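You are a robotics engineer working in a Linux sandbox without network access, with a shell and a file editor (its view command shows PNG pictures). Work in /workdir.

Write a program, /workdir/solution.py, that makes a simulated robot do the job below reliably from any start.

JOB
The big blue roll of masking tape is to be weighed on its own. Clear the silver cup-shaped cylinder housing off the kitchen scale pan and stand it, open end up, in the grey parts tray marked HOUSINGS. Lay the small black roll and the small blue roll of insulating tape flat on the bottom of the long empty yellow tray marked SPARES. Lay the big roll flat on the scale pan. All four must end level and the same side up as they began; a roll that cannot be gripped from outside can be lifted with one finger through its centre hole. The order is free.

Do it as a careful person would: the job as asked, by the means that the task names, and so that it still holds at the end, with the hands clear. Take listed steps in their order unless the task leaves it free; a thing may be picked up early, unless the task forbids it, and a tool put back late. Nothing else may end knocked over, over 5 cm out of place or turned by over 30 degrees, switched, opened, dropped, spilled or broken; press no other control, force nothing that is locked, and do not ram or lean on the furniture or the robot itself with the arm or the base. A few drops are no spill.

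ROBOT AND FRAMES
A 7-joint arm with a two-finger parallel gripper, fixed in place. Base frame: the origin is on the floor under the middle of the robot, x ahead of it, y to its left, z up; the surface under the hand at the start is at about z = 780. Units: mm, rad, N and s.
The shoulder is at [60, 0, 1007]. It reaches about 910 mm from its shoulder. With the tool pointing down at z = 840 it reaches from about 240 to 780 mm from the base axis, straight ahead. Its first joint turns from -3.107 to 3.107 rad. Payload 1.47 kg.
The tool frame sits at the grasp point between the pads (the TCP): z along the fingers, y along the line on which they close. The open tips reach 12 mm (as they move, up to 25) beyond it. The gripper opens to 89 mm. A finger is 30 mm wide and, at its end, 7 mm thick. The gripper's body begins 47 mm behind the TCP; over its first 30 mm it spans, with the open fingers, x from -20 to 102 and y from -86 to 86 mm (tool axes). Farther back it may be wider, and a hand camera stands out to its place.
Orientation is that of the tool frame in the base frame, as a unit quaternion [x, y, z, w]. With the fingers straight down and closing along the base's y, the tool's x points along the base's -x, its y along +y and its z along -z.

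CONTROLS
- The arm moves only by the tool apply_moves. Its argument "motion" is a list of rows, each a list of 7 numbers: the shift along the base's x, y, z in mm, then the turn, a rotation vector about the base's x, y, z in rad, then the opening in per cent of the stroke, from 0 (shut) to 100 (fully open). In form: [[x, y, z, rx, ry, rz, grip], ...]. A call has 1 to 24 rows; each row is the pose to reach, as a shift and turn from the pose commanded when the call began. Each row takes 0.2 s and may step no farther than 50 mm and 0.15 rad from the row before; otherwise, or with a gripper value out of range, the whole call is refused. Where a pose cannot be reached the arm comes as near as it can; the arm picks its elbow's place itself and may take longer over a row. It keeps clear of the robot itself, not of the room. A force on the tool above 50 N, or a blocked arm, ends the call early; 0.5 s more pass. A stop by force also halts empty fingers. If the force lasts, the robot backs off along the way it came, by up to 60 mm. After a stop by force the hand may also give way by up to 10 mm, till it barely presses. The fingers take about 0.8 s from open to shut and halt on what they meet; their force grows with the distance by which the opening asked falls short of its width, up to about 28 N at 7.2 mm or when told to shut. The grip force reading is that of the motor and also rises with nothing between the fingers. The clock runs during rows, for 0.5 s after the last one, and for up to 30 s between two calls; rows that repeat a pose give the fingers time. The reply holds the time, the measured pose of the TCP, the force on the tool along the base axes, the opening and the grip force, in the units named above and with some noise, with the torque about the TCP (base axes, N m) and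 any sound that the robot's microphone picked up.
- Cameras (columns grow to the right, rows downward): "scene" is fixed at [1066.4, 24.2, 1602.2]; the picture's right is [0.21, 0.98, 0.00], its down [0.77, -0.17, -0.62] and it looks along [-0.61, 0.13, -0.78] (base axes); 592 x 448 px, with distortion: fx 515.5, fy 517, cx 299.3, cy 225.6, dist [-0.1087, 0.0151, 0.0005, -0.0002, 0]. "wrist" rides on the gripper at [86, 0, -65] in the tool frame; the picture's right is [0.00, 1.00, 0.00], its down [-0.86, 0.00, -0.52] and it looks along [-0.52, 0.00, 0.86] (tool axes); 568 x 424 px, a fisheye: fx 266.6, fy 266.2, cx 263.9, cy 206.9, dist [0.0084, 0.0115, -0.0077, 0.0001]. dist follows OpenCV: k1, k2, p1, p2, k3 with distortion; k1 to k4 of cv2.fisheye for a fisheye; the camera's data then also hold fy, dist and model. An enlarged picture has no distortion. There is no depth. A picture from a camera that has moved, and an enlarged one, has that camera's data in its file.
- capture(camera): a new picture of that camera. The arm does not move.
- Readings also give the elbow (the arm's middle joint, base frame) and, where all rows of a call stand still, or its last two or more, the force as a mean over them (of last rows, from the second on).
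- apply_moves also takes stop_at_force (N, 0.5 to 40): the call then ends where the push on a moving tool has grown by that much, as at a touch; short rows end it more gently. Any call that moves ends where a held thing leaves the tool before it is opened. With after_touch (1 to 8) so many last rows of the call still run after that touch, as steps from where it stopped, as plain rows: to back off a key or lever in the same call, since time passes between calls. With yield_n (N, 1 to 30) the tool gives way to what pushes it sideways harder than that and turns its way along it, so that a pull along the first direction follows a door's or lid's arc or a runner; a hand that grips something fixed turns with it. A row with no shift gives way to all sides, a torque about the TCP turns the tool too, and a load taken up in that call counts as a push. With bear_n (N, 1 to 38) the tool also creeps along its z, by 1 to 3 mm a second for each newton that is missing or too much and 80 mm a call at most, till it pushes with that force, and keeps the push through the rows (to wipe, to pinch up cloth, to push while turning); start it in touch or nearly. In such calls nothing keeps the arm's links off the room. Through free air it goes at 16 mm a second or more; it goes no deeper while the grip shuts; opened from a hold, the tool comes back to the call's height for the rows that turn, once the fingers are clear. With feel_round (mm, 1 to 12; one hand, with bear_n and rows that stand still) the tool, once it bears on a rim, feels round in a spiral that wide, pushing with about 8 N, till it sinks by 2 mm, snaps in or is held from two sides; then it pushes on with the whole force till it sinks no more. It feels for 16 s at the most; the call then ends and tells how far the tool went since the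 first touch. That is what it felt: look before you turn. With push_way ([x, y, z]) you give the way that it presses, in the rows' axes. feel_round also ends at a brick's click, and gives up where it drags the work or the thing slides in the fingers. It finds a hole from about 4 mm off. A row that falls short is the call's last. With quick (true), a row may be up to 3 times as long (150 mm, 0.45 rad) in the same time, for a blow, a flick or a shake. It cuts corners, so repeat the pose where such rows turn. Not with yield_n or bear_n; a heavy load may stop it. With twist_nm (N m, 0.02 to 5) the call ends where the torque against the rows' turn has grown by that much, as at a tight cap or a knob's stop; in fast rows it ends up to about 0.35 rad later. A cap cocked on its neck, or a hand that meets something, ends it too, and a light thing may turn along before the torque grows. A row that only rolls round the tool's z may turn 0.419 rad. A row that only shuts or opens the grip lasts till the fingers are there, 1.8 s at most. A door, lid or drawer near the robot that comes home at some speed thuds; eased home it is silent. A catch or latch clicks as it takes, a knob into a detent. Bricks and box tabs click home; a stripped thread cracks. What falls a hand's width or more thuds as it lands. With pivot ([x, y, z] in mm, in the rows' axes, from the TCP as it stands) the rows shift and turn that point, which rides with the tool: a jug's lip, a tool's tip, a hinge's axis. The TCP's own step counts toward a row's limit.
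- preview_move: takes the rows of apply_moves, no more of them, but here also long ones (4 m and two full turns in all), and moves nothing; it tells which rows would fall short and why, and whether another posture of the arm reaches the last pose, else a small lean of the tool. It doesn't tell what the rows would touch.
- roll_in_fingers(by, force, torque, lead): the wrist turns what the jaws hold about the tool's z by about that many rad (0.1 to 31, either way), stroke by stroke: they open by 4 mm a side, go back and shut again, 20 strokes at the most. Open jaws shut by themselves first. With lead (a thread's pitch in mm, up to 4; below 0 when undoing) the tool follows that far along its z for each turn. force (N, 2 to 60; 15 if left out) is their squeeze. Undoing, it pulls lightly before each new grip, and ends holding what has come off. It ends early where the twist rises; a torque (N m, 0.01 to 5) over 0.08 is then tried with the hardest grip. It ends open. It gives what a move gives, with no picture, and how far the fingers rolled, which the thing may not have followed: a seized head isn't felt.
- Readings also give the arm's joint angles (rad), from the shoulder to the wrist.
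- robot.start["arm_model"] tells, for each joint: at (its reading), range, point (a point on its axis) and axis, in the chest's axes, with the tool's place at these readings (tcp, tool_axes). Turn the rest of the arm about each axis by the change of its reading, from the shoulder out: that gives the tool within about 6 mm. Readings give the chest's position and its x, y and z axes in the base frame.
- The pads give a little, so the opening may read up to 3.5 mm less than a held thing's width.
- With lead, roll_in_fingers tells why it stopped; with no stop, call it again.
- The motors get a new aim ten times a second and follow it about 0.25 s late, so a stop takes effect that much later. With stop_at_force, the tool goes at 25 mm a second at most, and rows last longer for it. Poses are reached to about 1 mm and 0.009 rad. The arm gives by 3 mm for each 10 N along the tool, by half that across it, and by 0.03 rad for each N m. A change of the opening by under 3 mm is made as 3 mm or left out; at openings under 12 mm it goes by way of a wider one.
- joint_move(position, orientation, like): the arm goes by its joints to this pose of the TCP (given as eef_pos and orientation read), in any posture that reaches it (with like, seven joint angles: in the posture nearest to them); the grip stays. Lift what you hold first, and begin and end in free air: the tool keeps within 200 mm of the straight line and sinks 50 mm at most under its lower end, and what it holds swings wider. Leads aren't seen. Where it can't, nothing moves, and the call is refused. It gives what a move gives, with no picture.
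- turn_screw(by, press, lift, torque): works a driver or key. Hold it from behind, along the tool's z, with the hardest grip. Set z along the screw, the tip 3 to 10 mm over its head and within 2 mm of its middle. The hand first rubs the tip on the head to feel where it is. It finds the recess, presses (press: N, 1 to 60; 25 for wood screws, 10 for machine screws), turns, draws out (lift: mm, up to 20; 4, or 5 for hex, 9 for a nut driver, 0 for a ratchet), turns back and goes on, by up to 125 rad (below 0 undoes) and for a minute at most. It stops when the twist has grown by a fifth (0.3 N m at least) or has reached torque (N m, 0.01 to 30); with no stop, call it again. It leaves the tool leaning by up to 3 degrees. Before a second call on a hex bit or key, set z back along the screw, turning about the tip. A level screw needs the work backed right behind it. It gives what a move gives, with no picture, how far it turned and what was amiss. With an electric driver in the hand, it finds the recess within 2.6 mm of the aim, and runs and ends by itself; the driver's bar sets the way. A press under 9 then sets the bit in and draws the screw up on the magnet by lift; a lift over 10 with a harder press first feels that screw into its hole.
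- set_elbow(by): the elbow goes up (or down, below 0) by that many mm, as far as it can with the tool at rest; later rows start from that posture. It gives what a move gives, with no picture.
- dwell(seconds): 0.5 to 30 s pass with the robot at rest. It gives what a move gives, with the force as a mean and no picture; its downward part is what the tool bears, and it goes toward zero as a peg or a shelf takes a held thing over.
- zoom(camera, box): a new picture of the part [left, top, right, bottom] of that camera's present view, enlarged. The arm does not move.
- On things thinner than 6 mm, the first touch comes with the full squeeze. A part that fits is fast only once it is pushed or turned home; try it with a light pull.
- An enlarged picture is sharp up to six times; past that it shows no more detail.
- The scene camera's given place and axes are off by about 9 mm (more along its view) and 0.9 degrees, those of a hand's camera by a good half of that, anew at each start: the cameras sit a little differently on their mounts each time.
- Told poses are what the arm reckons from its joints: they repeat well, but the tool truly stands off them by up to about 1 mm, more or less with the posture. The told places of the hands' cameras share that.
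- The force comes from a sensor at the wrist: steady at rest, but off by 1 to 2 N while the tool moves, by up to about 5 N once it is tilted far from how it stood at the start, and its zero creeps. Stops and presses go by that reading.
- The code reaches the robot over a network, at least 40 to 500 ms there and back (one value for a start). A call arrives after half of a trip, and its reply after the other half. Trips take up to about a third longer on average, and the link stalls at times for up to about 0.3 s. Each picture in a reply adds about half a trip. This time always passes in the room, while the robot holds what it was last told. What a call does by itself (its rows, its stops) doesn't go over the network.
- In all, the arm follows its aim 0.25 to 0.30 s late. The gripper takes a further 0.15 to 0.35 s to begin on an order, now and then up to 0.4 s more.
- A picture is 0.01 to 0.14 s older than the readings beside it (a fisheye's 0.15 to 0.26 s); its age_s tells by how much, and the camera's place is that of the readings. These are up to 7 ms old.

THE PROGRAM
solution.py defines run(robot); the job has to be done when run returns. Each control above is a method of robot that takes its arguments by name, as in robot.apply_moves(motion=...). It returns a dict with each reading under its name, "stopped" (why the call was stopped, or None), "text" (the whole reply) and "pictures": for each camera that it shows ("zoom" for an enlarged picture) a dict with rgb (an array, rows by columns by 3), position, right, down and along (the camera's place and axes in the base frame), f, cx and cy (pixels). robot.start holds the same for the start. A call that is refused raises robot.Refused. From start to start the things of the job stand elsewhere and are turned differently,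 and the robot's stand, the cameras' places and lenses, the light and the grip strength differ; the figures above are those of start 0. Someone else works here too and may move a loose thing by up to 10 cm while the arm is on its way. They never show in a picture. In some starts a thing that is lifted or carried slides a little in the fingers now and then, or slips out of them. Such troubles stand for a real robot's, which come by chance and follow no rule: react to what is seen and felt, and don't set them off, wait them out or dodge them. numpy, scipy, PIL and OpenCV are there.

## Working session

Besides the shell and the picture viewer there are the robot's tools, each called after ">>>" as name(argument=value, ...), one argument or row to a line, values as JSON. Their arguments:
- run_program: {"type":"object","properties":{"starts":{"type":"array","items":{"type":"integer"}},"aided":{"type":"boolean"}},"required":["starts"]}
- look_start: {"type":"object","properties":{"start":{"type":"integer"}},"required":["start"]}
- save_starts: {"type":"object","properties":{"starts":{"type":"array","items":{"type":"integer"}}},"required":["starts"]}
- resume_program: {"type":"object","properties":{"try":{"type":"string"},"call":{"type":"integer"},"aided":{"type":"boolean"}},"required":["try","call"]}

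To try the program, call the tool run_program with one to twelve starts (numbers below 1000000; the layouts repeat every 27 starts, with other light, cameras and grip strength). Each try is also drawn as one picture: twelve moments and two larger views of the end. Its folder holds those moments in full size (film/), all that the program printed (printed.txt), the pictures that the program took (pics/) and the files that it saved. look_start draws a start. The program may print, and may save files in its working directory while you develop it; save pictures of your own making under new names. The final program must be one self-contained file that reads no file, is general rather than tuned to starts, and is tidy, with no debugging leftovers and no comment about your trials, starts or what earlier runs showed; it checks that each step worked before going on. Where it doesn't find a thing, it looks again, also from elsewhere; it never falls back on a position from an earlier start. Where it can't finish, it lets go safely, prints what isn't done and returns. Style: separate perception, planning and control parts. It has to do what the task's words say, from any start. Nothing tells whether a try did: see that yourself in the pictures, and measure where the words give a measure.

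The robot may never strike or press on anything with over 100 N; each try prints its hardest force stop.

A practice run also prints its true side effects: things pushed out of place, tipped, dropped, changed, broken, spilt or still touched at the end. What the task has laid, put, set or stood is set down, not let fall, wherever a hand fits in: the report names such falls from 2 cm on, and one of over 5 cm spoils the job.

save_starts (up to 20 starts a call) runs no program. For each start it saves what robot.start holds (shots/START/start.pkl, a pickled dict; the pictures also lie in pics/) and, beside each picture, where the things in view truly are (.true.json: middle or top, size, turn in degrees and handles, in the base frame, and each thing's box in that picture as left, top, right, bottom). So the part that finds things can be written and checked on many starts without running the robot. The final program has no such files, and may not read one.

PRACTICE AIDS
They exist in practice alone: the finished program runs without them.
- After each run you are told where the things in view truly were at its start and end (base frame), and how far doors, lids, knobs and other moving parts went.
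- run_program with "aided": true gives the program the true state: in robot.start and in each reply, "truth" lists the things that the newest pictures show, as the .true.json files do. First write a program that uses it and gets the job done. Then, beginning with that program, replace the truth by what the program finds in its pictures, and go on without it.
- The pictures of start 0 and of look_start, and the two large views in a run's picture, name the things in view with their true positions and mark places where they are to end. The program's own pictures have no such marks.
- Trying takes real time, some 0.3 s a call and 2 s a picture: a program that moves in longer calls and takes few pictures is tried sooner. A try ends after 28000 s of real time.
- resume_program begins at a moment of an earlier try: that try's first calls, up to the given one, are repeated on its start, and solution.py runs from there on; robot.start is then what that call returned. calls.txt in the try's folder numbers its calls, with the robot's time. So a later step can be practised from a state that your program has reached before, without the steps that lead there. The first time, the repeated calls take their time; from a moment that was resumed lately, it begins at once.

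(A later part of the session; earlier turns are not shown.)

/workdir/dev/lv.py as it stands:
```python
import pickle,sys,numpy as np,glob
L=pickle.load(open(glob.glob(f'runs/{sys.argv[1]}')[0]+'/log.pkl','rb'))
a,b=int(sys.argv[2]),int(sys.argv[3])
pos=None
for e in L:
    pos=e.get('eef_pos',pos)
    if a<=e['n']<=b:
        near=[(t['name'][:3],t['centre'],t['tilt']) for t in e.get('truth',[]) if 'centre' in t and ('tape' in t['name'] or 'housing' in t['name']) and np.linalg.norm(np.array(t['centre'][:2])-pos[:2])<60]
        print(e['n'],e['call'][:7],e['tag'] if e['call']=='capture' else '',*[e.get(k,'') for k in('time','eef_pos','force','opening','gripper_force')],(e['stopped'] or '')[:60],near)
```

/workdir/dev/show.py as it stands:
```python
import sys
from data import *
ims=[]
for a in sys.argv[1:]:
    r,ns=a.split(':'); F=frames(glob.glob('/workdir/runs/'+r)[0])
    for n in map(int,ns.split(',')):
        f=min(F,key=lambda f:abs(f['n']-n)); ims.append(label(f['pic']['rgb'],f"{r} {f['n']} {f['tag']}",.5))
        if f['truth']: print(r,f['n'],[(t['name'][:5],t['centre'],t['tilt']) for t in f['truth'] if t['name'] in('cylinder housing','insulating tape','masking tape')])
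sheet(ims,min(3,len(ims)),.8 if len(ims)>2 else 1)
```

>>> run_program(
  starts=[4,9,11,13,15,17],
  aided=true,
)

```text
start 4: the program ran to its end; ended at 795 s after 502 calls; force stops 0; side effects: housing silver tipped; cylinder housing was let fall 4 cm into its place; picture: runs/011_start4/film.png
truly, at the start (base frame, mm): cylinder housing middle [462.0, 132.0, 810.0], turned -146.0 degrees; housings tray top [715.0, 65.0, 783.0], turned -90.0 degrees; insulating tape middle [518.0, 215.0, 807.0], turned -90.0 degrees; spares tray top [464.0, -98.0, 783.0], turned 65.0 degrees; insulating tape middle [520.0, 400.0, 789.0], turned -90.0 degrees; masking tape middle [520.0, 400.0, 792.0], turned -90.0 degrees; kitchen scale pan top [538.0, 180.0, 798.0], turned -90.0 degrees; kitchen scale tare button middle [434.0, 125.0, 799.0], slid to -0.0 (shut 0.0, open 2.0); kitchen scale middle [520.0, 180.0, 789.0], turned -90.0 degrees; capacitor middle [692.0, 352.0, 796.0], turned -87.0 degrees; two-pole terminal block middle [730.0, 297.0, 787.0], turned -65.0 degrees; relay middle [692.0, 427.0, 791.0], turned -87.0 degrees
truly, at the end (base frame, mm): cylinder housing middle [632.0, 66.0, 800.0], turned 33.0 degrees; housings tray top [716.0, 64.0, 783.0], turned -91.0 degrees; insulating tape middle [503.0, -66.0, 793.0], turned -155.0 degrees; spares tray top [475.0, -98.0, 783.0], turned 64.0 degrees; insulating tape middle [453.0, -137.0, 793.0], turned -48.0 degrees; masking tape middle [537.0, 179.0, 810.0], turned 101.0 degrees; kitchen scale pan top [538.0, 180.0, 798.0], turned -90.0 degrees; kitchen scale middle [520.0, 180.0, 789.0], turned -90.0 degrees; kitchen scale tare button middle [434.0, 125.0, 799.0], slid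 to -0.0 (shut 0.0, open 2.0); cylinder housing middle [693.0, 18.0, 796.0], turned -16.0 degrees; parts tray middle [716.0, 64.0, 791.0], turned -91.0 degrees; piston middle [692.0, -49.0, 794.0], turned -90.0 degrees; parts tray middle [475.0, -98.0, 792.0], turned 64.0 degrees; test ram middle [855.0, 65.0, 933.0], slid to 0.0 (shut 0.0, open 98.0); plug-in relay middle [752.0, 194.0, 789.0], turned -70.0 degrees; plug-in relay middle [771.0, 156.0, 789.0], turned -105.0 degrees
truly, parts that move: kitchen scale tare button slides from 0 (shut) to 2 (open) mm: -0 at the start, -0 to -0 on the way, -0 at the end; test ram slides from 0 (shut) to 98 (open) mm: 0 at the start, 0 to 0 on the way, 0 at the end; relay test button slides from 0 (shut) to 4 (open) mm: -0 at the start, -0 to -0 on the way, -0 at the end; cap feed button slides from 0 (shut) to 4 (open) mm: -0 at the start, -0 to -0 on the way, -0 at the end
: the hand was stopped on its way.
  [260] out of reach, approached as far as the arm can row 1 (row 1: joint 1 at its end (1 is at the shoulder); short by 36.0 mm and 0.07 rad)
  [261] out of reach, approached as far as the arm can row 1 (row 1: joint 1 at its end (1 is at the shoulder); short by 13.0 mm and 0.017 rad)
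The silver housing: the hand was stopped on its way.
  [262] out of reach, approached as far as the arm can row 1 (row 1: joint 1 at its end (1 is at the shoulder); short by 34.0 mm and 0.052 rad)
  [263] out of reach, approached as far as the arm can row 1 (row 1: joint 1 at its end (1 is at the shoulder); short by 12.0 mm and 0.035 rad)
The search failed: the hand was stopped on its way.
  [264] out of reach, approached as far as the arm can row 1 (row 1: joint 1 at its end (1 is at the shoulder); short by 35.0 mm and 0.052 rad)
  [265] out of reach, approached as far as the arm can row 1 (row 1: joint 1 at its end (1 is at the shoulder); short by 12.0 mm and 0.035 rad)
The silver housing: the hand was stopped on its way.
  [266] out of reach, approached as far as the arm can row 1 (row 1: joint 1 at its end (1 is at the shoulder); short by 34.0 mm and 0.052 rad)
  [267] out of reach, approached as far as the arm can row 1 (row 1: joint 1 at its end (1 is at the shoulder); short by 14.0 mm and 0.035 rad)
The search failed: the hand was stopped on its way.
The small black roll: it is no longer between the fingers.
  [302] DROP small black roll [489.  18. 832.] -> [488.0, 29.0, 802.0] 27
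The small black roll: it slipped out of the fingers.
  [327] DROP small black roll [480.  -7. 832.] -> [479.0, -6.0, 813.0] 0
The small black roll: it slipped out of the fingers.
  [380] DROP big blue roll [534. 310. 829.] -> [527.0, 307.0, 803.0] 11
The big blue roll: it slipped out of the fingers.
  [408] DROP small blue roll [500. 274. 854.] -> [524.0, 310.0, 789.0] 0
The small blue roll: it slipped out of the fingers.
  [459] DROP small blue roll [467. -27. 831.] -> [468.0, -29.0, 813.0] 1
The small blue roll: it slipped out of the fingers.
  [497] out of reach, approached as far as the arm can row 10 (row 10: joint 1 at its end (1 is at the shoulder); short by 34.0 mm and 0.052 rad)
  [498] out of reach, approached as far as the arm can row 1 (row 1: joint 1 at its end (1 is at the shoulder); short by 14.0 mm and 0.017 rad)
The search failed: the hand was stopped on its way.
Not done: the silver housing does not lie level in its place (HOUSINGS tray).

start 9: the program ran to its end; ended at 862 s after 452 calls; force stops 0; side effects: housing silver tipped; cylinder housing was let fall 4 cm into its place; picture: runs/011_start9/film.png
truly, at the start (base frame, mm): cylinder housing middle [532.0, 174.0, 810.0], turned -19.0 degrees; housings tray top [665.0, 115.0, 783.0], turned -90.0 degrees; insulating tape middle [468.0, 265.0, 807.0], turned -90.0 degrees; spares tray top [489.0, -209.0, 783.0], turned 19.0 degrees; insulating tape middle [470.0, 450.0, 789.0], turned -90.0 degrees; masking tape middle [470.0, 450.0, 792.0], turned -90.0 degrees; kitchen scale pan top [488.0, 230.0, 798.0], turned -90.0 degrees; kitchen scale middle [470.0, 230.0, 789.0], turned -90.0 degrees; kitchen scale tare button middle [384.0, 175.0, 799.0], slid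 to -0.0 (shut 0.0, open 2.0); capacitor middle [642.0, 402.0, 796.0], turned -87.0 degrees; relay middle [642.0, 477.0, 791.0], turned -87.0 degrees; circuit board middle [655.0, 440.0, 783.0], turned -87.0 degrees; three-pole terminal block middle [674.0, 438.0, 791.0], turned -87.0 degrees; two-pole terminal block middle [680.0, 347.0, 787.0], turned -65.0 degrees; plug-in relay middle [702.0, 245.0, 789.0], turned -70.0 degrees
truly, at the end (base frame, mm): cylinder housing middle [590.0, 132.0, 800.0], turned -95.0 degrees; housings tray top [666.0, 115.0, 783.0], turned -90.0 degrees; insulating tape middle [535.0, -202.0, 793.0], turned -67.0 degrees; spares tray top [493.0, -216.0, 783.0], turned 18.0 degrees; insulating tape middle [450.0, -228.0, 793.0], turned -132.0 degrees; masking tape middle [488.0, 230.0, 810.0], turned -136.0 degrees; kitchen scale pan top [488.0, 230.0, 798.0], turned -90.0 degrees; kitchen scale middle [470.0, 230.0, 789.0], turned -90.0 degrees; kitchen scale tare button middle [384.0, 175.0, 799.0], slid to -0.0 (shut 0.0, open 2.0); cylinder housing middle [642.0, 68.0, 796.0], turned -16.0 degrees; parts tray middle [666.0, 115.0, 791.0], turned -90.0 degrees; piston middle [642.0, 1.0, 794.0], turned -90.0 degrees; test ram middle [805.0, 115.0, 933.0], slid to 0.0 (shut 0.0, open 98.0); plug-in relay middle [702.0, 245.0, 789.0], turned -70.0 degrees; plug-in relay middle [721.0, 206.0, 789.0], turned -105.0 degrees; piston middle [682.0, 1.0, 794.0], turned -90.0 degrees
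truly, parts that move: kitchen scale tare button slides from 0 (shut) to 2 (open) mm: -0 at the start, -0 to -0 on the way, -0 at the end; test ram slides from 0 (shut) to 98 (open) mm: 0 at the start, 0 to 0 on the way, 0 at the end; relay test button slides from 0 (shut) to 4 (open) mm: -0 at the start, -0 to -0 on the way, -0 at the end; cap feed button slides from 0 (shut) to 4 (open) mm: -0 at the start, -0 to -0 on the way, -0 at the end; spring feed button slides from 0 (shut) to 4 (open) mm: -0 at the start, -0 to -0 on the way, -0 at the end; emergency stop knob slides from 0 (shut) to 8 (open) mm: 0 at the start, 0 to 0 on the way, 0 at the end; test button slides from 0 (shut) to 4 (open) mm: -0 at the start, -0 to -0 on the way, -0 at the end
182] out of reach, approached as far as the arm can row 1 (row 1: joint 1 at its end (1 is at the shoulder); short by 34.0 mm and 0.052 rad)
  [183] out of reach, approached as far as the arm can row 1 (row 1: joint 1 at its end (1 is at the shoulder); short by 14.0 mm and 0.035 rad)
The search failed: the hand was stopped on its way.
  [184] out of reach, approached as far as the arm can row 1 (row 1: joint 1 at its end (1 is at the shoulder); short by 33.0 mm and 0.052 rad)
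  [185] out of reach, approached as far as the arm can row 1 (row 1: joint 1 at its end (1 is at the shoulder); short by 13.0 mm and 0.035 rad)
The silver housing: the hand was stopped on its way.
  [186] out of reach, approached as far as the arm can row 1 (row 1: joint 1 at its end (1 is at the shoulder); short by 33.0 mm and 0.052 rad)
  [187] out of reach, approached as far as the arm can row 1 (row 1: joint 1 at its end (1 is at the shoulder); short by 13.0 mm and 0.035 rad)
The search failed: the hand was stopped on its way.
  [188] out of reach, approached as far as the arm can row 1 (row 1: joint 1 at its end (1 is at the shoulder); short by 32.0 mm and 0.052 rad)
  [189] out of reach, approached as far as the arm can row 1 (row 1: joint 1 at its end (1 is at the shoulder); short by 13.0 mm and 0.035 rad)
The silver housing: the hand was stopped on its way.
  [190] out of reach, approached as far as the arm can row 1 (row 1: joint 1 at its end (1 is at the shoulder); short by 31.0 mm and 0.052 rad)
  [191] out of reach, approached as far as the arm can row 1 (row 1: joint 1 at its end (1 is at the shoulder); short by 13.0 mm and 0.035 rad)
The search failed: the hand was stopped on its way.
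The small black roll: it is no longer between the fingers.
  [223] STOP stopped in row 14: the held thing left the tool; the commanded pose is now the measured one
  [226] DROP small black roll [475.  -4. 830.] -> [458.0, 57.0, 789.0] 0
The small black roll: it slipped out of the fingers.
  [254] DROP small black roll [ 515. -137.  831.] -> [511.0, -126.0, 804.0] 30
The small black roll: it slipped out of the fingers.
  [306] DROP big blue roll [490. 347. 830.] -> [485.0, 352.0, 803.0] 12
The big blue roll: it slipped out of the fingers.
  [334] DROP small blue roll [467. 429. 854.] -> [465.0, 421.0, 805.0] 35
The small blue roll: it slipped out of the fingers.
The search failed: the silver housing was not found.
Not done: the silver housing does not lie level in its place (HOUSINGS tray).

start 11: the program ran to its end; ended at 436 s after 270 calls; force stops 0; side effects: none; picture: runs/011_start11/film.png
truly, at the start (base frame, mm): cylinder housing middle [637.0, 281.0, 810.0], turned 89.0 degrees; housings tray top [765.0, 115.0, 783.0], turned -90.0 degrees; insulating tape middle [568.0, 265.0, 807.0], turned -90.0 degrees; spares tray top [539.0, -98.0, 783.0], turned 146.0 degrees; insulating tape middle [570.0, 450.0, 789.0], turned -90.0 degrees; masking tape middle [570.0, 450.0, 792.0], turned -90.0 degrees; kitchen scale pan top [588.0, 230.0, 798.0], turned -90.0 degrees; parts tray middle [539.0, -98.0, 792.0], turned 146.0 degrees; coil spring middle [744.0, -180.0, 792.0], turned -70.0 degrees; coil spring middle [744.0, -131.0, 792.0], turned -90.0 degrees; piston middle [742.0, -71.0, 794.0], turned -90.0 degrees; parts tray middle [764.0, -165.0, 788.0], turned -90.0 degrees; piston middle [742.0, -35.0, 794.0], turned -90.0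 degrees; kitchen scale tare button middle [484.0, 175.0, 799.0], slid to -0.0 (shut 0.0, open 2.0); coil spring middle [782.0, -188.0, 792.0], turned -30.0 degrees; coil spring middle [782.0, -139.0, 792.0], turned -50.0 degrees
truly, at the end (base frame, mm): cylinder housing middle [765.0, 158.0, 796.0], turned 102.0 degrees; housings tray top [765.0, 115.0, 783.0], turned -90.0 degrees; insulating tape middle [493.0, -60.0, 793.0], turned -101.0 degrees; spares tray top [535.0, -103.0, 783.0], turned 148.0 degrees; insulating tape middle [573.0, -126.0, 793.0], turned -85.0 degrees; masking tape middle [588.0, 230.0, 810.0], turned 123.0 degrees; kitchen scale pan top [588.0, 230.0, 798.0], turned -90.0 degrees; kitchen scale middle [570.0, 230.0, 789.0], turned -90.0 degrees; kitchen scale tare button middle [484.0, 175.0, 799.0], slid to -0.0 (shut 0.0, open 2.0); cylinder housing middle [742.0, 68.0, 796.0], turned -16.0 degrees; parts tray middle [765.0, 115.0, 791.0], turned -90.0 degrees; piston middle [742.0, 1.0, 794.0], turned -90.0 degrees; test ram middle [905.0, 115.0, 933.0], slid to 0.0 (shut 0.0, open 98.0); plug-in relay middle [802.0, 244.0, 789.0], turned -70.0 degrees; plug-in relay middle [821.0, 206.0, 789.0], turned -105.0 degrees; piston middle [742.0, -35.0, 794.0], turned -90.0 degrees
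truly, parts that move: kitchen scale tare button slides from 0 (shut) to 2 (open) mm: -0 at the start, -0 to -0 on the way, -0 at the end; test ram slides from 0 (shut) to 98 (open) mm: 0 at the start, 0 to 0 on the way, 0 at the end; relay test button slides from 0 (shut) to 4 (open) mm: -0 at the start, -0 to -0 on the way, -0 at the end
  [45] DROP silver housing [707. 202. 842.] -> [705.0, 202.0, 803.0] 43
The silver housing: it slipped out of the fingers.
  [94] DROP small black roll [514. -18. 831.] -> [522.0, -3.0, 804.0] 32
The small black roll: it slipped out of the fingers.
  [119] DROP small black roll [508. -56. 831.] -> [506.0, -57.0, 804.0] 22
The small black roll: it slipped out of the fingers.
  [148] DROP big blue roll [568. 422. 829.] -> [569.0, 439.0, 792.0] 0
The big blue roll: it slipped out of the fingers.
  [204] DROP small blue roll [568. 342. 830.] -> [570.0, 352.0, 789.0] 0
The small blue roll: it slipped out of the fingers.
  [229] DROP small blue roll [571. 146. 850.] -> [561.0, 131.0, 802.0] 25
The small blue roll: it slipped out of the fingers.
Done: all four things lie level in their places.

start 13: the program ran to its end; ended at 1651 s after 762 calls; force stops 0; side effects: housing silver tipped; picture: runs/011_start13/film.png
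truly, at the start (base frame, mm): cylinder housing middle [593.0, 155.0, 810.0], turned -116.0 degrees; housings tray top [715.0, 65.0, 783.0], turned -90.0 degrees; insulating tape middle [518.0, 215.0, 807.0], turned -90.0 degrees; spares tray top [502.0, -259.0, 783.0], turned 52.0 degrees; insulating tape middle [520.0, 400.0, 789.0], turned -90.0 degrees; masking tape middle [520.0, 400.0, 792.0], turned -90.0 degrees; kitchen scale pan top [538.0, 180.0, 798.0], turned -90.0 degrees; kitchen scale middle [520.0, 180.0, 789.0], turned -90.0 degrees; kitchen scale tare button middle [434.0, 125.0, 799.0], slid to -0.0 (shut 0.0, open 2.0); capacitor middle [692.0, 352.0, 796.0], turned -87.0 degrees; relay middle [692.0, 427.0, 791.0], turned -87.0 degrees; circuit board middle [705.0, 390.0, 783.0], turned -87.0 degrees; two-pole terminal block middle [730.0, 297.0, 787.0], turned -65.0 degrees; three-pole terminal block middle [724.0, 388.0, 791.0], turned -87.0 degrees; plug-in relay middle [752.0, 194.0, 789.0], turned -70.0 degrees; plug-in relay middle [771.0, 156.0, 789.0], turned -105.0 degrees
truly, at the end (base frame, mm): cylinder housing middle [642.0, 124.0, 803.0], turned -85.0 degrees; housings tray top [715.0, 65.0, 783.0], turned -90.0 degrees; insulating tape middle [529.0, -223.0, 793.0], turned -45.0 degrees; spares tray top [502.0, -259.0, 783.0], turned 52.0 degrees; insulating tape middle [475.0, -293.0, 793.0], turned -101.0 degrees; masking tape middle [539.0, 179.0, 810.0], turned -149.0 degrees; kitchen scale pan top [538.0, 180.0, 798.0], turned -90.0 degrees; kitchen scale middle [520.0, 180.0, 789.0], turned -90.0 degrees; kitchen scale tare button middle [434.0, 125.0, 799.0], slid to -0.0 (shut 0.0, open 2.0); cylinder housing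 middle [692.0, 18.0, 796.0], turned -16.0 degrees; parts tray middle [715.0, 65.0, 791.0], turned -90.0 degrees; piston middle [692.0, -49.0, 794.0], turned -90.0 degrees; test ram middle [855.0, 65.0, 933.0], slid to 0.0 (shut 0.0, open 98.0); plug-in relay middle [752.0, 194.0, 789.0], turned -70.0 degrees; plug-in relay middle [771.0, 156.0, 789.0], turned -105.0 degrees; piston middle [692.0, -85.0, 794.0], turned -90.0 degrees
truly, parts that move: kitchen scale tare button slides from 0 (shut) to 2 (open) mm: -0 at the start, -0 to -0 on the way, -0 at the end; test ram slides from 0 (shut) to 98 (open) mm: 0 at the start, 0 to 0 on the way, 0 at the end; cap feed button slides from 0 (shut) to 4 (open) mm: -0 at the start, -0 to -0 on the way, -0 at the end; relay test button slides from 0 (shut) to 4 (open) mm: -0 at the start, -0 to -0 on the way, -0 at the end
ched as far as the arm can row 1 (row 1: joint 1 at its end (1 is at the shoulder); short by 6.0 mm and 0.0 rad)
The silver housing: the hand was stopped on its way.
The silver housing: it is out of reach.
The silver housing: it is out of reach.
The search failed: the silver housing was not found.
The silver housing: the silver housing was not found.
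The search failed: the silver housing was not found.
The silver housing: it is out of reach.
The search failed: the silver housing was not found.
The silver housing: the silver housing was not found.
  [560] out of reach, approached as far as the arm can row 12 (row 12: joint 1 at its end (1 is at the shoulder); short by 16.0 mm and 0.017 rad)
  [561] out of reach, approached as far as the arm can row 1 (row 1: joint 1 at its end (1 is at the shoulder); short by 6.0 mm and 0.017 rad)
The search failed: the hand was stopped on its way.
  [562] out of reach, approached as far as the arm can row 1 (row 1: joint 1 at its end (1 is at the shoulder); short by 20.0 mm and 0.035 rad)
  [563] out of reach, approached as far as the arm can row 1 (row 1: joint 1 at its end (1 is at the shoulder); short by 9.0 mm and 0.017 rad)
The silver housing: the hand was stopped on its way.
  [564] out of reach, approached as far as the arm can row 1 (row 1: joint 1 at its end (1 is at the shoulder); short by 30.0 mm and 0.052 rad)
  [565] out of reach, approached as far as the arm can row 1 (row 1: joint 1 at its end (1 is at the shoulder); short by 11.0 mm and 0.017 rad)
The search failed: the hand was stopped on its way.
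  [583] DROP small black roll [ 527. -129.  831.] -> [526.0, -141.0, 805.0] 32
The small black roll: it slipped out of the fingers.
  [636] DROP big blue roll [539. 272. 829.] -> [538.0, 279.0, 807.0] 16
The big blue roll: it slipped out of the fingers.
  [664] DROP small blue roll [508. 257. 860.] -> [511.0, 356.0, 803.0] 28
The small blue roll: it slipped out of the fingers.
  [719] DROP small blue roll [505. 288. 827.] -> [503.0, 286.0, 800.0] 21
The small blue roll: it slipped out of the fingers.
  [757] out of reach, approached as far as the arm can row 10 (row 10: joint 1 at its end (1 is at the shoulder); short by 31.0 mm and 0.052 rad)
  [758] out of reach, approached as far as the arm can row 1 (row 1: joint 1 at its end (1 is at the shoulder); short by 14.0 mm and 0.017 rad)
The search failed: the hand was stopped on its way.
Not done: the silver housing does not lie level in its place (HOUSINGS tray).

start 15: the program ran to its end; ended at 1571 s after 909 calls; force stops 0; side effects: housing silver tipped; cylinder housing was let fall 4 cm into its place; picture: runs/011_start15/film.png
truly, at the start (base frame, mm): cylinder housing middle [606.0, 258.0, 810.0], turned -62.0 degrees; housings tray top [715.0, 115.0, 783.0], turned -90.0 degrees; insulating tape middle [518.0, 265.0, 807.0], turned -90.0 degrees; spares tray top [514.0, -142.0, 783.0], turned 120.0 degrees; insulating tape middle [520.0, 450.0, 789.0], turned -90.0 degrees; masking tape middle [520.0, 450.0, 792.0], turned -90.0 degrees; kitchen scale pan top [538.0, 230.0, 798.0], turned -90.0 degrees; kitchen scale tare button middle [434.0, 175.0, 799.0], slid to -0.0 (shut 0.0, open 2.0); kitchen scale middle [520.0, 230.0, 789.0], turned -90.0 degrees; capacitor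 middle [692.0, 402.0, 796.0], turned -87.0 degrees
truly, at the end (base frame, mm): cylinder housing middle [662.0, 227.0, 800.0], turned -90.0 degrees; housings tray top [715.0, 115.0, 783.0], turned -90.0 degrees; insulating tape middle [489.0, -105.0, 793.0], turned -158.0 degrees; spares tray top [511.0, -144.0, 783.0], turned 120.0 degrees; insulating tape middle [534.0, -182.0, 793.0], turned -134.0 degrees; masking tape middle [484.0, 242.0, 810.0], turned -107.0 degrees; kitchen scale pan top [538.0, 230.0, 798.0], turned -90.0 degrees; plug-in relay middle [752.0, 244.0, 789.0], turned -70.0 degrees; plug-in relay middle [771.0, 206.0, 789.0], turned -105.0 degrees; relay test button middle [811.0, 204.0, 801.0], slid to -0.0 (shut 0.0, open 4.0); parts tray middle [715.0, 115.0, 791.0], turned -90.0 degrees; two-pole terminal block middle [730.0, 347.0, 787.0], turned -65.0 degrees; kitchen scale middle [520.0, 230.0, 789.0], turned -90.0 degrees; cylinder housing middle [692.0, 68.0, 796.0], turned -16.0 degrees; capacitor middle [692.0, 402.0, 796.0], turned -87.0 degrees; plug-in relay middle [850.0, 238.0, 803.0], turned -90.0 degrees
truly, parts that move: kitchen scale tare button slides from 0 (shut) to 2 (open) mm: -0 at the start, -0 to -0 on the way, -0 at the end; relay test button slides from 0 (shut) to 4 (open) mm: -0 at the start, -0 to -0 on the way, -0 at the end; test ram slides from 0 (shut) to 98 (open) mm: 0 at the start, 0 to 0 on the way, 0 at the end; cap feed button slides from 0 (shut) to 4 (open) mm: -0 at the start, -0 to -0 on the way, -0 at the end; emergency stop knob slides from 0 (shut) to 8 (open) mm: 0 at the start, 0 to 0 on the way, 0 at the end
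shoulder); short by 18.0 mm and 0.035 rad)
  [587] out of reach, approached as far as the arm can row 1 (row 1: joint 1 at its end (1 is at the shoulder); short by 7.0 mm and 0.017 rad)
The big blue roll: the hand was stopped on its way.
  [621] out of reach, approached as far as the arm can row 5 (row 5: joint 1 at its end (1 is at the shoulder); short by 10.0 mm and 0.0 rad)
  [622] out of reach, approached as far as the arm can row 1 (row 1: joint 1 at its end (1 is at the shoulder); short by 10.0 mm and 0.0 rad)
The big blue roll: the hand was stopped on its way.
  [656] out of reach, approached as far as the arm can row 5 (row 5: joint 1 at its end (1 is at the shoulder); short by 10.0 mm and 0.0 rad)
  [657] out of reach, approached as far as the arm can row 1 (row 1: joint 1 at its end (1 is at the shoulder); short by 10.0 mm and 0.0 rad)
The big blue roll: the hand was stopped on its way.
  [691] out of reach, approached as far as the arm can row 5 (row 5: joint 1 at its end (1 is at the shoulder); short by 9.0 mm and 0.0 rad)
  [692] out of reach, approached as far as the arm can row 1 (row 1: joint 1 at its end (1 is at the shoulder); short by 9.0 mm and 0.0 rad)
The big blue roll: the hand was stopped on its way.
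  [726] out of reach, approached as far as the arm can row 5 (row 5: joint 1 at its end (1 is at the shoulder); short by 12.0 mm and 0.0 rad)
  [727] out of reach, approached as far as the arm can row 1 (row 1: joint 1 at its end (1 is at the shoulder); short by 10.0 mm and 0.0 rad)
The big blue roll: the hand was stopped on its way.
  [761] out of reach, approached as far as the arm can row 5 (row 5: joint 1 at its end (1 is at the shoulder); short by 10.0 mm and 0.0 rad)
  [762] out of reach, approached as far as the arm can row 1 (row 1: joint 1 at its end (1 is at the shoulder); short by 9.0 mm and 0.0 rad)
The big blue roll: the hand was stopped on its way.
The big blue roll: the scale was not found.
The search failed: the silver housing was not found.
  [907] out of reach, approached as far as the arm can row 12 (row 12: joint 1 at its end (1 is at the shoulder); short by 17.0 mm and 0.035 rad)
  [908] out of reach, approached as far as the arm can row 1 (row 1: joint 1 at its end (1 is at the shoulder); short by 7.0 mm and 0.017 rad)
The search failed: the hand was stopped on its way.
Not done: the silver housing does not lie level in its place (HOUSINGS tray).
Not done: the big blue roll does not lie level in its place (scale).

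start 17: the program ran to its end; ended at 652 s after 411 calls; force stops 0; side effects: housing silver tipped; cylinder housing was let fall 3 cm into its place; picture: runs/011_start17/film.png
truly, at the start (base frame, mm): cylinder housing middle [600.0, 243.0, 810.0], turned -90.0 degrees; housings tray top [715.0, 165.0, 783.0], turned -90.0 degrees; insulating tape middle [518.0, 315.0, 807.0], turned -90.0 degrees; spares tray top [469.0, 34.0, 783.0], turned 16.0 degrees; insulating tape middle [520.0, 500.0, 789.0], turned -90.0 degrees; masking tape middle [520.0, 500.0, 792.0], turned -90.0 degrees; kitchen scale pan top [538.0, 280.0, 798.0], turned -90.0 degrees; parts tray middle [469.0, 34.0, 792.0], turned 16.0 degrees; kitchen scale tare button middle [434.0, 225.0, 799.0], slid to -0.0 (shut 0.0, open 2.0); kitchen scale middle [520.0, 280.0, 789.0], turned -90.0 degrees; piston middle [692.0, 51.0, 794.0], turned -90.0 degrees; cylinder housing middle [692.0, 118.0, 796.0], turned -16.0 degrees; piston middle [692.0, 15.0, 794.0], turned -90.0 degrees; piston middle [692.0, -21.0, 794.0], turned -90.0 degrees; parts tray middle [712.0, 15.0, 788.0], turned -90.0 degrees; coil spring middle [694.0, -81.0, 792.0], turned -90.0 degrees
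truly, at the end (base frame, mm): cylinder housing middle [642.0, 222.0, 803.0], turned -93.0 degrees; housings tray top [718.0, 164.0, 783.0], turned -92.0 degrees; insulating tape middle [511.0, 46.0, 793.0], turned -38.0 degrees; spares tray top [469.0, 34.0, 783.0], turned 16.0 degrees; insulating tape middle [520.0, 500.0, 789.0], turned -90.0 degrees; masking tape middle [520.0, 500.0, 792.0], turned -90.0 degrees; kitchen scale pan top [538.0, 280.0, 798.0], turned -90.0 degrees; capacitor middle [692.0, 452.0, 796.0], turned -87.0 degrees; kitchen scale middle [520.0, 280.0, 789.0], turned -90.0 degrees; relay middle [692.0, 527.0, 791.0], turned -87.0 degrees; circuit board middle [705.0, 490.0, 783.0], turned -87.0 degrees; three-pole terminal block middle [724.0, 488.0, 791.0], turned -87.0 degrees; two-pole terminal block middle [730.0, 397.0, 787.0], turned -65.0 degrees; kitchen scale tare button middle [434.0, 225.0, 799.0], slid to -0.0 (shut 0.0, open 2.0); plug-in relay middle [752.0, 294.0, 789.0], turned -70.0 degrees; plug-in relay middle [771.0, 256.0, 789.0], turned -105.0 degrees
truly, parts that move: kitchen scale tare button slides from 0 (shut) to 2 (open) mm: -0 at the start, -0 to -0 on the way, -0 at the end; test ram slides from 0 (shut) to 98 (open) mm: 0 at the start, 0 to 0 on the way, 0 at the end; relay test button slides from 0 (shut) to 4 (open) mm: -0 at the start, -0 to -0 on the way, -0 at the end; cap feed button slides from 0 (shut) to 4 (open) mm: -0 at the start, -0 to -0 on the way, -0 at the end; emergency stop knob slides from 0 (shut) to 8 (open) mm: 0 at the start, 0 to 0 on the way, 0 at the end
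.0 rad)
  [320] out of reach, approached as far as the arm can row 1 (row 1: joint 1 at its end (1 is at the shoulder); short by 12.0 mm and 0.0 rad)
The search failed: the hand was stopped on its way.
  [324] out of reach, approached as far as the arm can row 6 (row 6: joint 1 at its end (1 is at the shoulder); short by 42.0 mm and 0.07 rad)
  [325] out of reach, approached as far as the arm can row 1 (row 1: joint 1 at its end (1 is at the shoulder); short by 13.0 mm and 0.017 rad)
The big blue roll: the hand was stopped on its way.
  [326] out of reach, approached as far as the arm can row 1 (row 1: joint 1 at its end (1 is at the shoulder); short by 31.0 mm and 0.0 rad)
  [327] out of reach, approached as far as the arm can row 1 (row 1: joint 1 at its end (1 is at the shoulder); short by 12.0 mm and 0.0 rad)
The search failed: the hand was stopped on its way.
  [331] out of reach, approached as far as the arm can row 5 (row 5: joint 1 at its end (1 is at the shoulder); short by 4.0 mm and 0.0 rad)
  [332] out of reach, approached as far as the arm can row 1 (row 1: joint 1 at its end (1 is at the shoulder); short by 14.0 mm and 0.017 rad)
The big blue roll: the hand was stopped on its way.
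  [333] out of reach, approached as far as the arm can row 1 (row 1: joint 1 at its end (1 is at the shoulder); short by 30.0 mm and 0.0 rad)
  [334] out of reach, approached as far as the arm can row 1 (row 1: joint 1 at its end (1 is at the shoulder); short by 12.0 mm and 0.0 rad)
The search failed: the hand was stopped on its way.
  [338] out of reach, approached as far as the arm can row 5 (row 5: joint 1 at its end (1 is at the shoulder); short by 5.0 mm and 0.0 rad)
  [339] out of reach, approached as far as the arm can row 1 (row 1: joint 1 at its end (1 is at the shoulder); short by 10.0 mm and 0.017 rad)
The big blue roll: the hand was stopped on its way.
  [340] out of reach, approached as far as the arm can row 1 (row 1: joint 1 at its end (1 is at the shoulder); short by 31.0 mm and 0.0 rad)
  [341] out of reach, approached as far as the arm can row 1 (row 1: joint 1 at its end (1 is at the shoulder); short by 12.0 mm and 0.0 rad)
The search failed: the hand was stopped on its way.
The search failed: the silver housing was not found.
Not done: the silver housing does not lie level in its place (HOUSINGS tray).
Not done: the small blue roll does not lie level in its place (SPARES tray).
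Not done: the big blue roll does not lie level in its place (scale).
```

```bash
cd /workdir; grep -h "DROP silver" runs/011_*/printed.txt; python3 - <<'E'
import pickle,glob,numpy as np
np.set_printoptions(precision=2,suppress=True,linewidth=200)
for d in sorted(glob.glob('runs/010_*'))[:12]+['runs/011_start4']:
    L=[e for e in pickle.load(open(d+'/log.pkl','rb')) if 'joint angles' in e]
    J=np.array([e['joint angles'] for e in L]); E=np.array([e['elbow'] for e in L])
    print(d[-8:],J[:200:14,0],'elbow min z',E[:,2].min())
for e in L[:200:20]: print(e['eef_pos'],e['joint angles'],e['elbow'])
m=pickle.load(open('shots/0/start.pkl','rb'))['arm_model']
for k in('at','point','axis','tcp','tool_axes'): print(k,np.array(m[k]).round(1).tolist())
E
```

```text
  [45] DROP silver housing [707. 202. 842.] -> [705.0, 202.0, 803.0] 43
  [43] DROP silver housing [627. 140. 842.] -> [642.0, 124.0, 803.0] 57
  [46] DROP silver housing [634. 230. 840.] -> [662.0, 227.0, 800.0] 90
  [40] DROP silver housing [640. 221. 840.] -> [642.0, 222.0, 803.0] 55
  [43] DROP silver housing [562. 120. 841.] -> [516.0, 125.0, 810.0] 0
  [71] DROP silver housing [634. 107. 841.] -> [537.0, 4.0, 800.0] 90
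  [43] DROP silver housing [605. 159. 841.] -> [590.0, 132.0, 800.0] 90
0_start1 [0.76 0.33 0.38 0.53 0.72 0.67 0.82 0.24] elbow min z 1191.0
_start12 [1.43 0.63 1.22 1.08 1.05 1.1  1.1  0.64] elbow min z 1176.1
_start14 [-0.93 -0.56 -0.12 -1.75 -1.83 -1.78 -1.84 -1.72] elbow min z 1113.9
_start19 [-0.73 -0.19 -0.4  -0.13  0.06 -0.14  0.3  -0.19] elbow min z 1161.0
_start23 [-0.7  -0.28  0.07  0.06  0.36  0.13  0.56 -0.57 -0.54] elbow min z 1078.9
0_start3 [1.18 0.69 0.51 1.31 1.25 1.4  1.22 1.04] elbow min z 1079.1
0_start4 [0.72 0.3  0.61 0.3  0.38 0.29 0.39 0.3  0.41 0.32 0.38 0.3  0.4  0.29 0.39] elbow min z 1188.9
0_start5 [-1.94 -1.99 -1.89 -1.7  -1.73 -1.55 -1.77 -2.4 ] elbow min z 1141.9
0_start6 [0.98 0.56 0.34 1.   0.99 1.09 0.88 0.74] elbow min z 1093.9
_start67 [0.73 0.3  0.26 0.55 0.64 0.57 0.75 0.18] elbow min z 1170.0
0_start7 [-0.61 -0.18  0.24 -0.14 -0.42  0.11  0.39 -0.85] elbow min z 1140.9
0_start8 [-0.77 -0.3  -0.18 -0.13 -0.37  0.13  0.42 -0.69] elbow min z 1116.9
1_start4 [0.72 0.31 0.57 0.58 0.37 0.54 0.57 0.92 0.04 0.67 0.51 0.98 3.06 3.06 2.39] elbow min z 1048.9
[388.4, 251.6, 1073.2] [0.716, -0.222, -0.054, 1.97, -0.012, 1.393, -2.477] [52.0, -11.1, 1304.0]
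[461.8, 133.5, 875.8] [0.663, -0.026, -0.342, 2.351, -0.014, 0.817, -0.428] [103.9, 12.0, 1301.0]
[674.2, 20.6, 930.0] [0.314, 0.555, -0.379, 1.428, 0.213, 1.201, -1.695] [252.0, 42.0, 1230.1]
[675.0, 92.0, 929.8] [0.26, 0.559, -0.15, 1.388, 0.08, 1.203, -2.646] [255.0, 43.9, 1228.1]
[471.9, -365.7, 1019.9] [-0.089, 0.332, -0.766, 1.564, 0.232, 1.342, -1.731] [187.2, -48.0, 1272.2]
[547.3, 437.1, 1019.7] [0.782, 0.75, -0.108, 0.812, 0.073, 1.587, -2.627] [233.0, 164.1, 1186.0]
[558.6, 190.0, 1019.8] [0.815, 0.213, -0.508, 1.656, 0.108, 1.299, -1.649] [151.8, 60.0, 1283.9]
[673.7, 84.2, 1020.0] [0.506, 0.6, -0.593, 1.147, 0.323, 1.487, -2.768] [250.0, 72.0, 1224.0]
[499.0, -152.3, 1020.1] [0.963, -0.154, -1.229, 1.939, -0.152, 1.255, -1.447] [85.1, -51.0, 1299.0]
[618.6, 311.0, 1018.9] [3.058, -1.054, -1.634, 0.963, -1.098, 1.796, -1.148] [320.1, 31.2, 1148.9]
at [1.6, -0.8, -1.0, 1.9, -0.6, 1.7, -2.5]
point [[60.0, 0.0, 0.0], [60.0, 0.0, 0.0], [75.4, -205.1, 208.7], [118.3, -181.9, 228.3], [402.5, -7.6, 338.6], [402.5, -7.6, 338.6], [461.1, 40.8, 241.6]]
axis [[0.0, 0.0, 1.0], [-1.0, -0.1, 0.0], [0.1, -0.7, 0.7], [-0.6, 0.6, 0.6], [0.8, 0.6, 0.1], [-0.6, 0.8, -0.0], [0.0, -0.0, -1.0]]
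tcp [461.2, 40.7, 91.8]
tool_axes [[-1.0, -0.0, -0.0], [-0.0, 1.0, -0.0], [0.0, -0.0, -1.0]]
```

```bash
cd /workdir; for s in 13 17 15; do echo == $s; grep -E 'housing|_hold|_lower' runs/011_start$s/notes.txt | grep -v 'black housing' | grep -v None | awk -F'[][]' '$2>40' | head -14 | cut -c1-120; grep -v "out of reach, app" runs/011_start$s/printed.txt | head -8 | cut -c1-100; done; cd dev; python3 show.py 011_start4:79 011_start9:51,54 011_start15:54 011_start13:51 011_start17:48 | cut -c1-70
```

```text
== 13
[161] note silver housing: ('q0.52 sh1.00', [865.9, -95.0, 851.4], 2.8)
[218] note silver housing: ('q0.53 sh1.00', [866.1, -95.1, 850.5], 2.7)
[226] note silver housing: ('q0.55 sh0.63', [872.1, -39.9, 845.2], 15.8)
[241] note silver housing: ('q0.53 sh1.00', [867.0, -95.2, 849.6], 3.5)
[244] note silver housing: ('q0.57 sh0.62', [870.9, -40.2, 846.4], 15.4)
[262] note silver housing: ('q0.52 sh1.00', [865.1, -94.9, 852.5], 2.3)
[265] note silver housing: ('q0.53 sh0.64', [871.5, -39.9, 845.8], 17.3)
[283] note silver housing: ('q0.53 sh1.00', [864.4, -95.1, 853.0], 1.4)
[439] note silver housing: ('q0.52 sh1.00', [866.0, -95.3, 851.2], 2.3)
[442] note silver housing: ('q0.57 sh0.62', [872.7, -40.1, 844.7], 17.2)
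[579] _see_hold : ([-0.6, -0.3, 13.2], 'depth 16.6 tilt 0.1 op 61.6')
[604] _see_hold : ([-1.2, -0.0, 21.1], 'depth 8.2 tilt 32.1 op 62.0')
[607] _see_hold : ([-1.1, 0.3, 21.4], 'depth 8.0 tilt 9.5 op 62.0')
[609] _lower : foot-floor -3.7 force [-0.7, -0.2, 1.0]
  [43] DROP silver housing [627. 140. 842.] -> [642.0, 124.0, 803.0] 57
The silver housing: it slipped out of the fingers.
The search failed: the silver housing was not found.
The silver housing: the silver housing was not found.
The search failed: the silver housing was not found.
The silver housing: the hand was stopped on its way.
The silver housing: it is out of reach.
The silver housing: it is out of reach.
== 17
[180] _see_hold : ([0.2, -0.2, 13.1], 'depth 16.7 tilt 0.3 op 62.0')
[205] _see_hold : ([2.0, 0.0, 19.0], 'depth 9.8 tilt 19.7 op 62.0')
[208] _see_hold : ([2.0, 0.0, 19.0], 'depth 9.8 tilt 8.2 op 62.0')
[210] _lower : foot-floor 0.6 force [-0.1, -0.2, -0.2]
  [40] DROP silver housing [640. 221. 840.] -> [642.0, 222.0, 803.0] 55
The silver housing: it slipped out of the fingers.
The search failed: the silver housing was not found.
The silver housing: the hand was stopped on its way.
The search failed: the hand was stopped on its way.
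The silver housing: the hand was stopped on its way.
The search failed: the hand was stopped on its way.
The silver housing: the hand was stopped on its way.
== 15
[42] _see_hold : ([1.9, -0.8, 12.6], 'depth 23.6 tilt 1.5 op 39.9')
[260] _see_hold : ([0.5, -0.4, 12.9], 'depth 16.9 tilt 0.2 op 61.5')
[289] _see_hold : ([0.5, -0.4, 19.0], 'depth 10.7 tilt 13.3 op 62.4')
[292] _see_hold : ([0.5, -0.7, 18.9], 'depth 10.8 tilt 4.7 op 62.4')
[294] _lower : foot-floor 0.7 force [-0.1, -0.3, 1.1]
[316] _see_hold : ([0.5, 45.3, 24.4], 'depth 12.8 tilt 0.4 op 19.5')
[344] _see_hold : ([0.0, 45.2, 24.3], 'depth 12.9 tilt 0.5 op 19.1')
[347] _see_hold : ([0.0, 45.0, 24.7], 'depth 12.6 tilt 0.3 op 19.1')
[349] _lower : foot-floor 0.2 force [-0.1, -0.5, 0.9]
[370] _see_hold : ([0.6, -0.5, 14.2], 'depth 15.6 tilt 0.7 op 60.1')
[395] _see_hold : ([-0.1, -0.3, 14.2], 'depth 15.6 tilt 0.4 op 61.9')
[423] _see_hold : ([-0.2, -0.6, 14.0], 'depth 15.8 tilt 0.9 op 61.9')
[426] _see_hold : ([0.1, -0.6, 13.6], 'depth 16.2 tilt 0.6 op 61.9')
[428] _lower : foot-floor 0.9 force [-0.2, 0.2, 0.5]
  [46] DROP silver housing [634. 230. 840.] -> [662.0, 227.0, 800.0] 90
The silver housing: it slipped out of the fingers.
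The search failed: the silver housing was not found.
The silver housing: the silver housing was not found.
The search failed: the silver housing was not found.
The silver housing: the hand was stopped on its way.
The search failed: the hand was stopped on its way.
The silver housing: the hand was stopped on its way.
011_start4 78 [('cylin', [537.0, 4.0, 800.0], 90), ('insul', [518.0, 2
011_start9 50 [('cylin', [590.0, 132.0, 800.0], 90), ('insul', [468.0,
011_start9 53 [('cylin', [590.0, 132.0, 800.0], 90), ('insul', [468.0,
011_start15 53 [('cylin', [662.0, 227.0, 800.0], 90), ('insul', [518.0
011_start13 50 [('cylin', [642.0, 124.0, 803.0], 57), ('insul', [518.0
011_start17 47 [('cylin', [642.0, 222.0, 803.0], 55), ('insul', [518.0
```

View /workdir/dev/v.png

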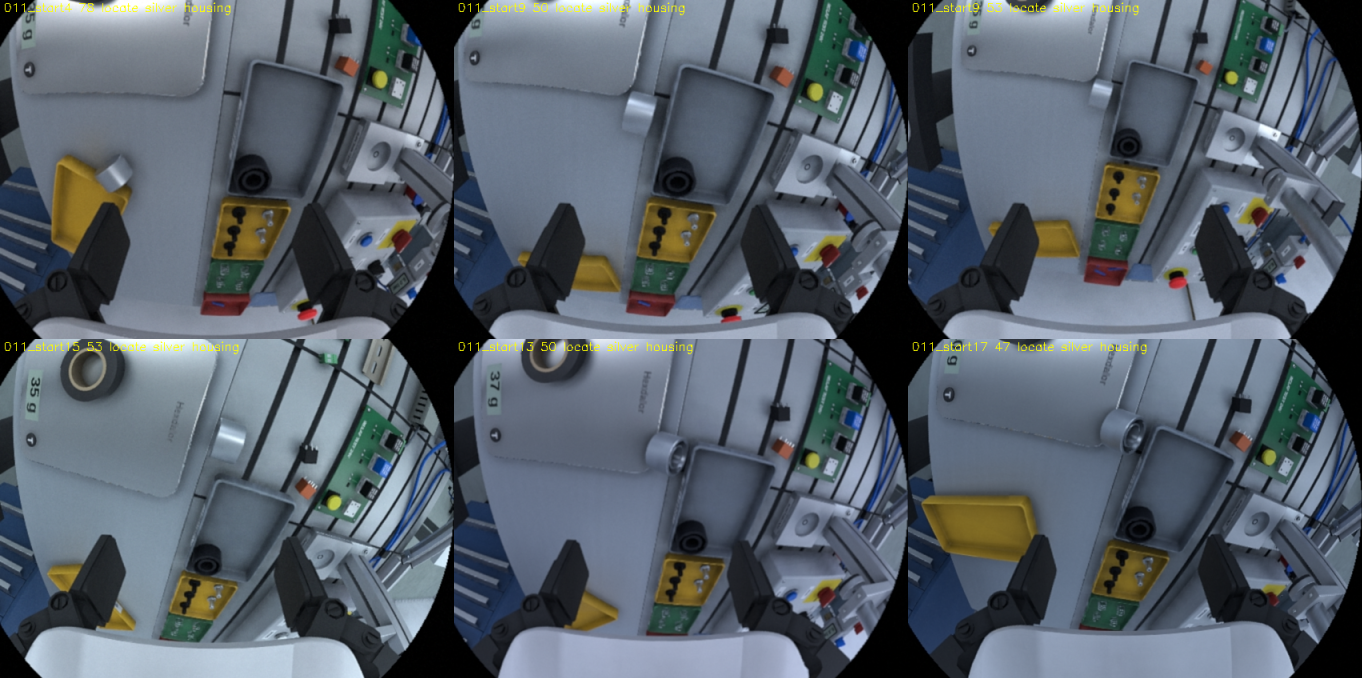

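```bash
cd /workdir; cat > dev/slips.py <<'E'
import re,glob,sys
for d in sorted(sum([glob.glob('runs/'+a+'_*') for a in sys.argv[1:]],[])):
    out=[];cur=None
    for l in open(d+'/notes.txt'):
        m=re.search(r'depth (-?[\d.]+)',l)
        if '_grip' in l: cur=[l.split()[3].strip(':')[:5]+l.split()[2][0],round(float(m[1]))]; out.append(cur)
        elif m and cur: cur.append(round(float(m[1])))
        elif '_lower' in l and cur: cur.append('L%.0f'%float(l.split()[4]))
        elif 'back_off' in l and cur and not str(cur[-1]).startswith(('L','X')): cur.append('X')
    odd=[c for c in out if 'X' in c or max(x for x in c if isinstance(x,int))-min(x for x in c if isinstance(x,int))>2 or any(isinstance(x,str) and x[0]=='L' and abs(float(x[1:]))>2 for x in c[1:])]
    if odd: print(d[5:],odd)
E
python3 dev/slips.py 009 010; python3 dev/lv.py 011_start9 222 226 | cut -c1-200
```

```text
009_start0 [['housis', 24, 21, 22, 'L1']]
010_start1 [['housis', 23, 25, 24, 'L4']]
010_start14 [['blueb', 11, 11, 11, 'L-3']]
010_start19 [['housis', 22, 25, 24, 'L5'], ['blueb', 12, 12, 8, 'L-1']]
010_start23 [['blues', 16, 16, 'X']]
010_start4 [['housis', 22, 23, 'X']]
010_start5 [['housis', 23, 19, 24, 'L3']]
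010_start6 [['housis', 23, 9, 8, 'L2']]
010_start67 [['housis', 24, 25, 25, 'L3']]
010_start8 [['housis', 24, 25, 24, 'L4']]
222 capture _see_hold        [('ins', [407.0, 229.0, 830.0], 0)]
223 apply_m  433.6 [475.3, -3.7, 843.3] [0.0, 0.1, 0.2] 5.3 2.9 stopped in row 14: the held thing left the tool; the command []
224 apply_m  435.3 [475.4, -3.8, 843.1] [-0.1, 0.0, 0.4] 9.9 0.0  []
225 dwell  437.7 [475.4, -3.8, 843.1] [0.1, 0.0, 0.3] 9.9 0.1  []
226 apply_m  439.2 [475.3, -3.8, 843.1] [0.2, 0.2, 0.5] 0.0 22.8  []
```

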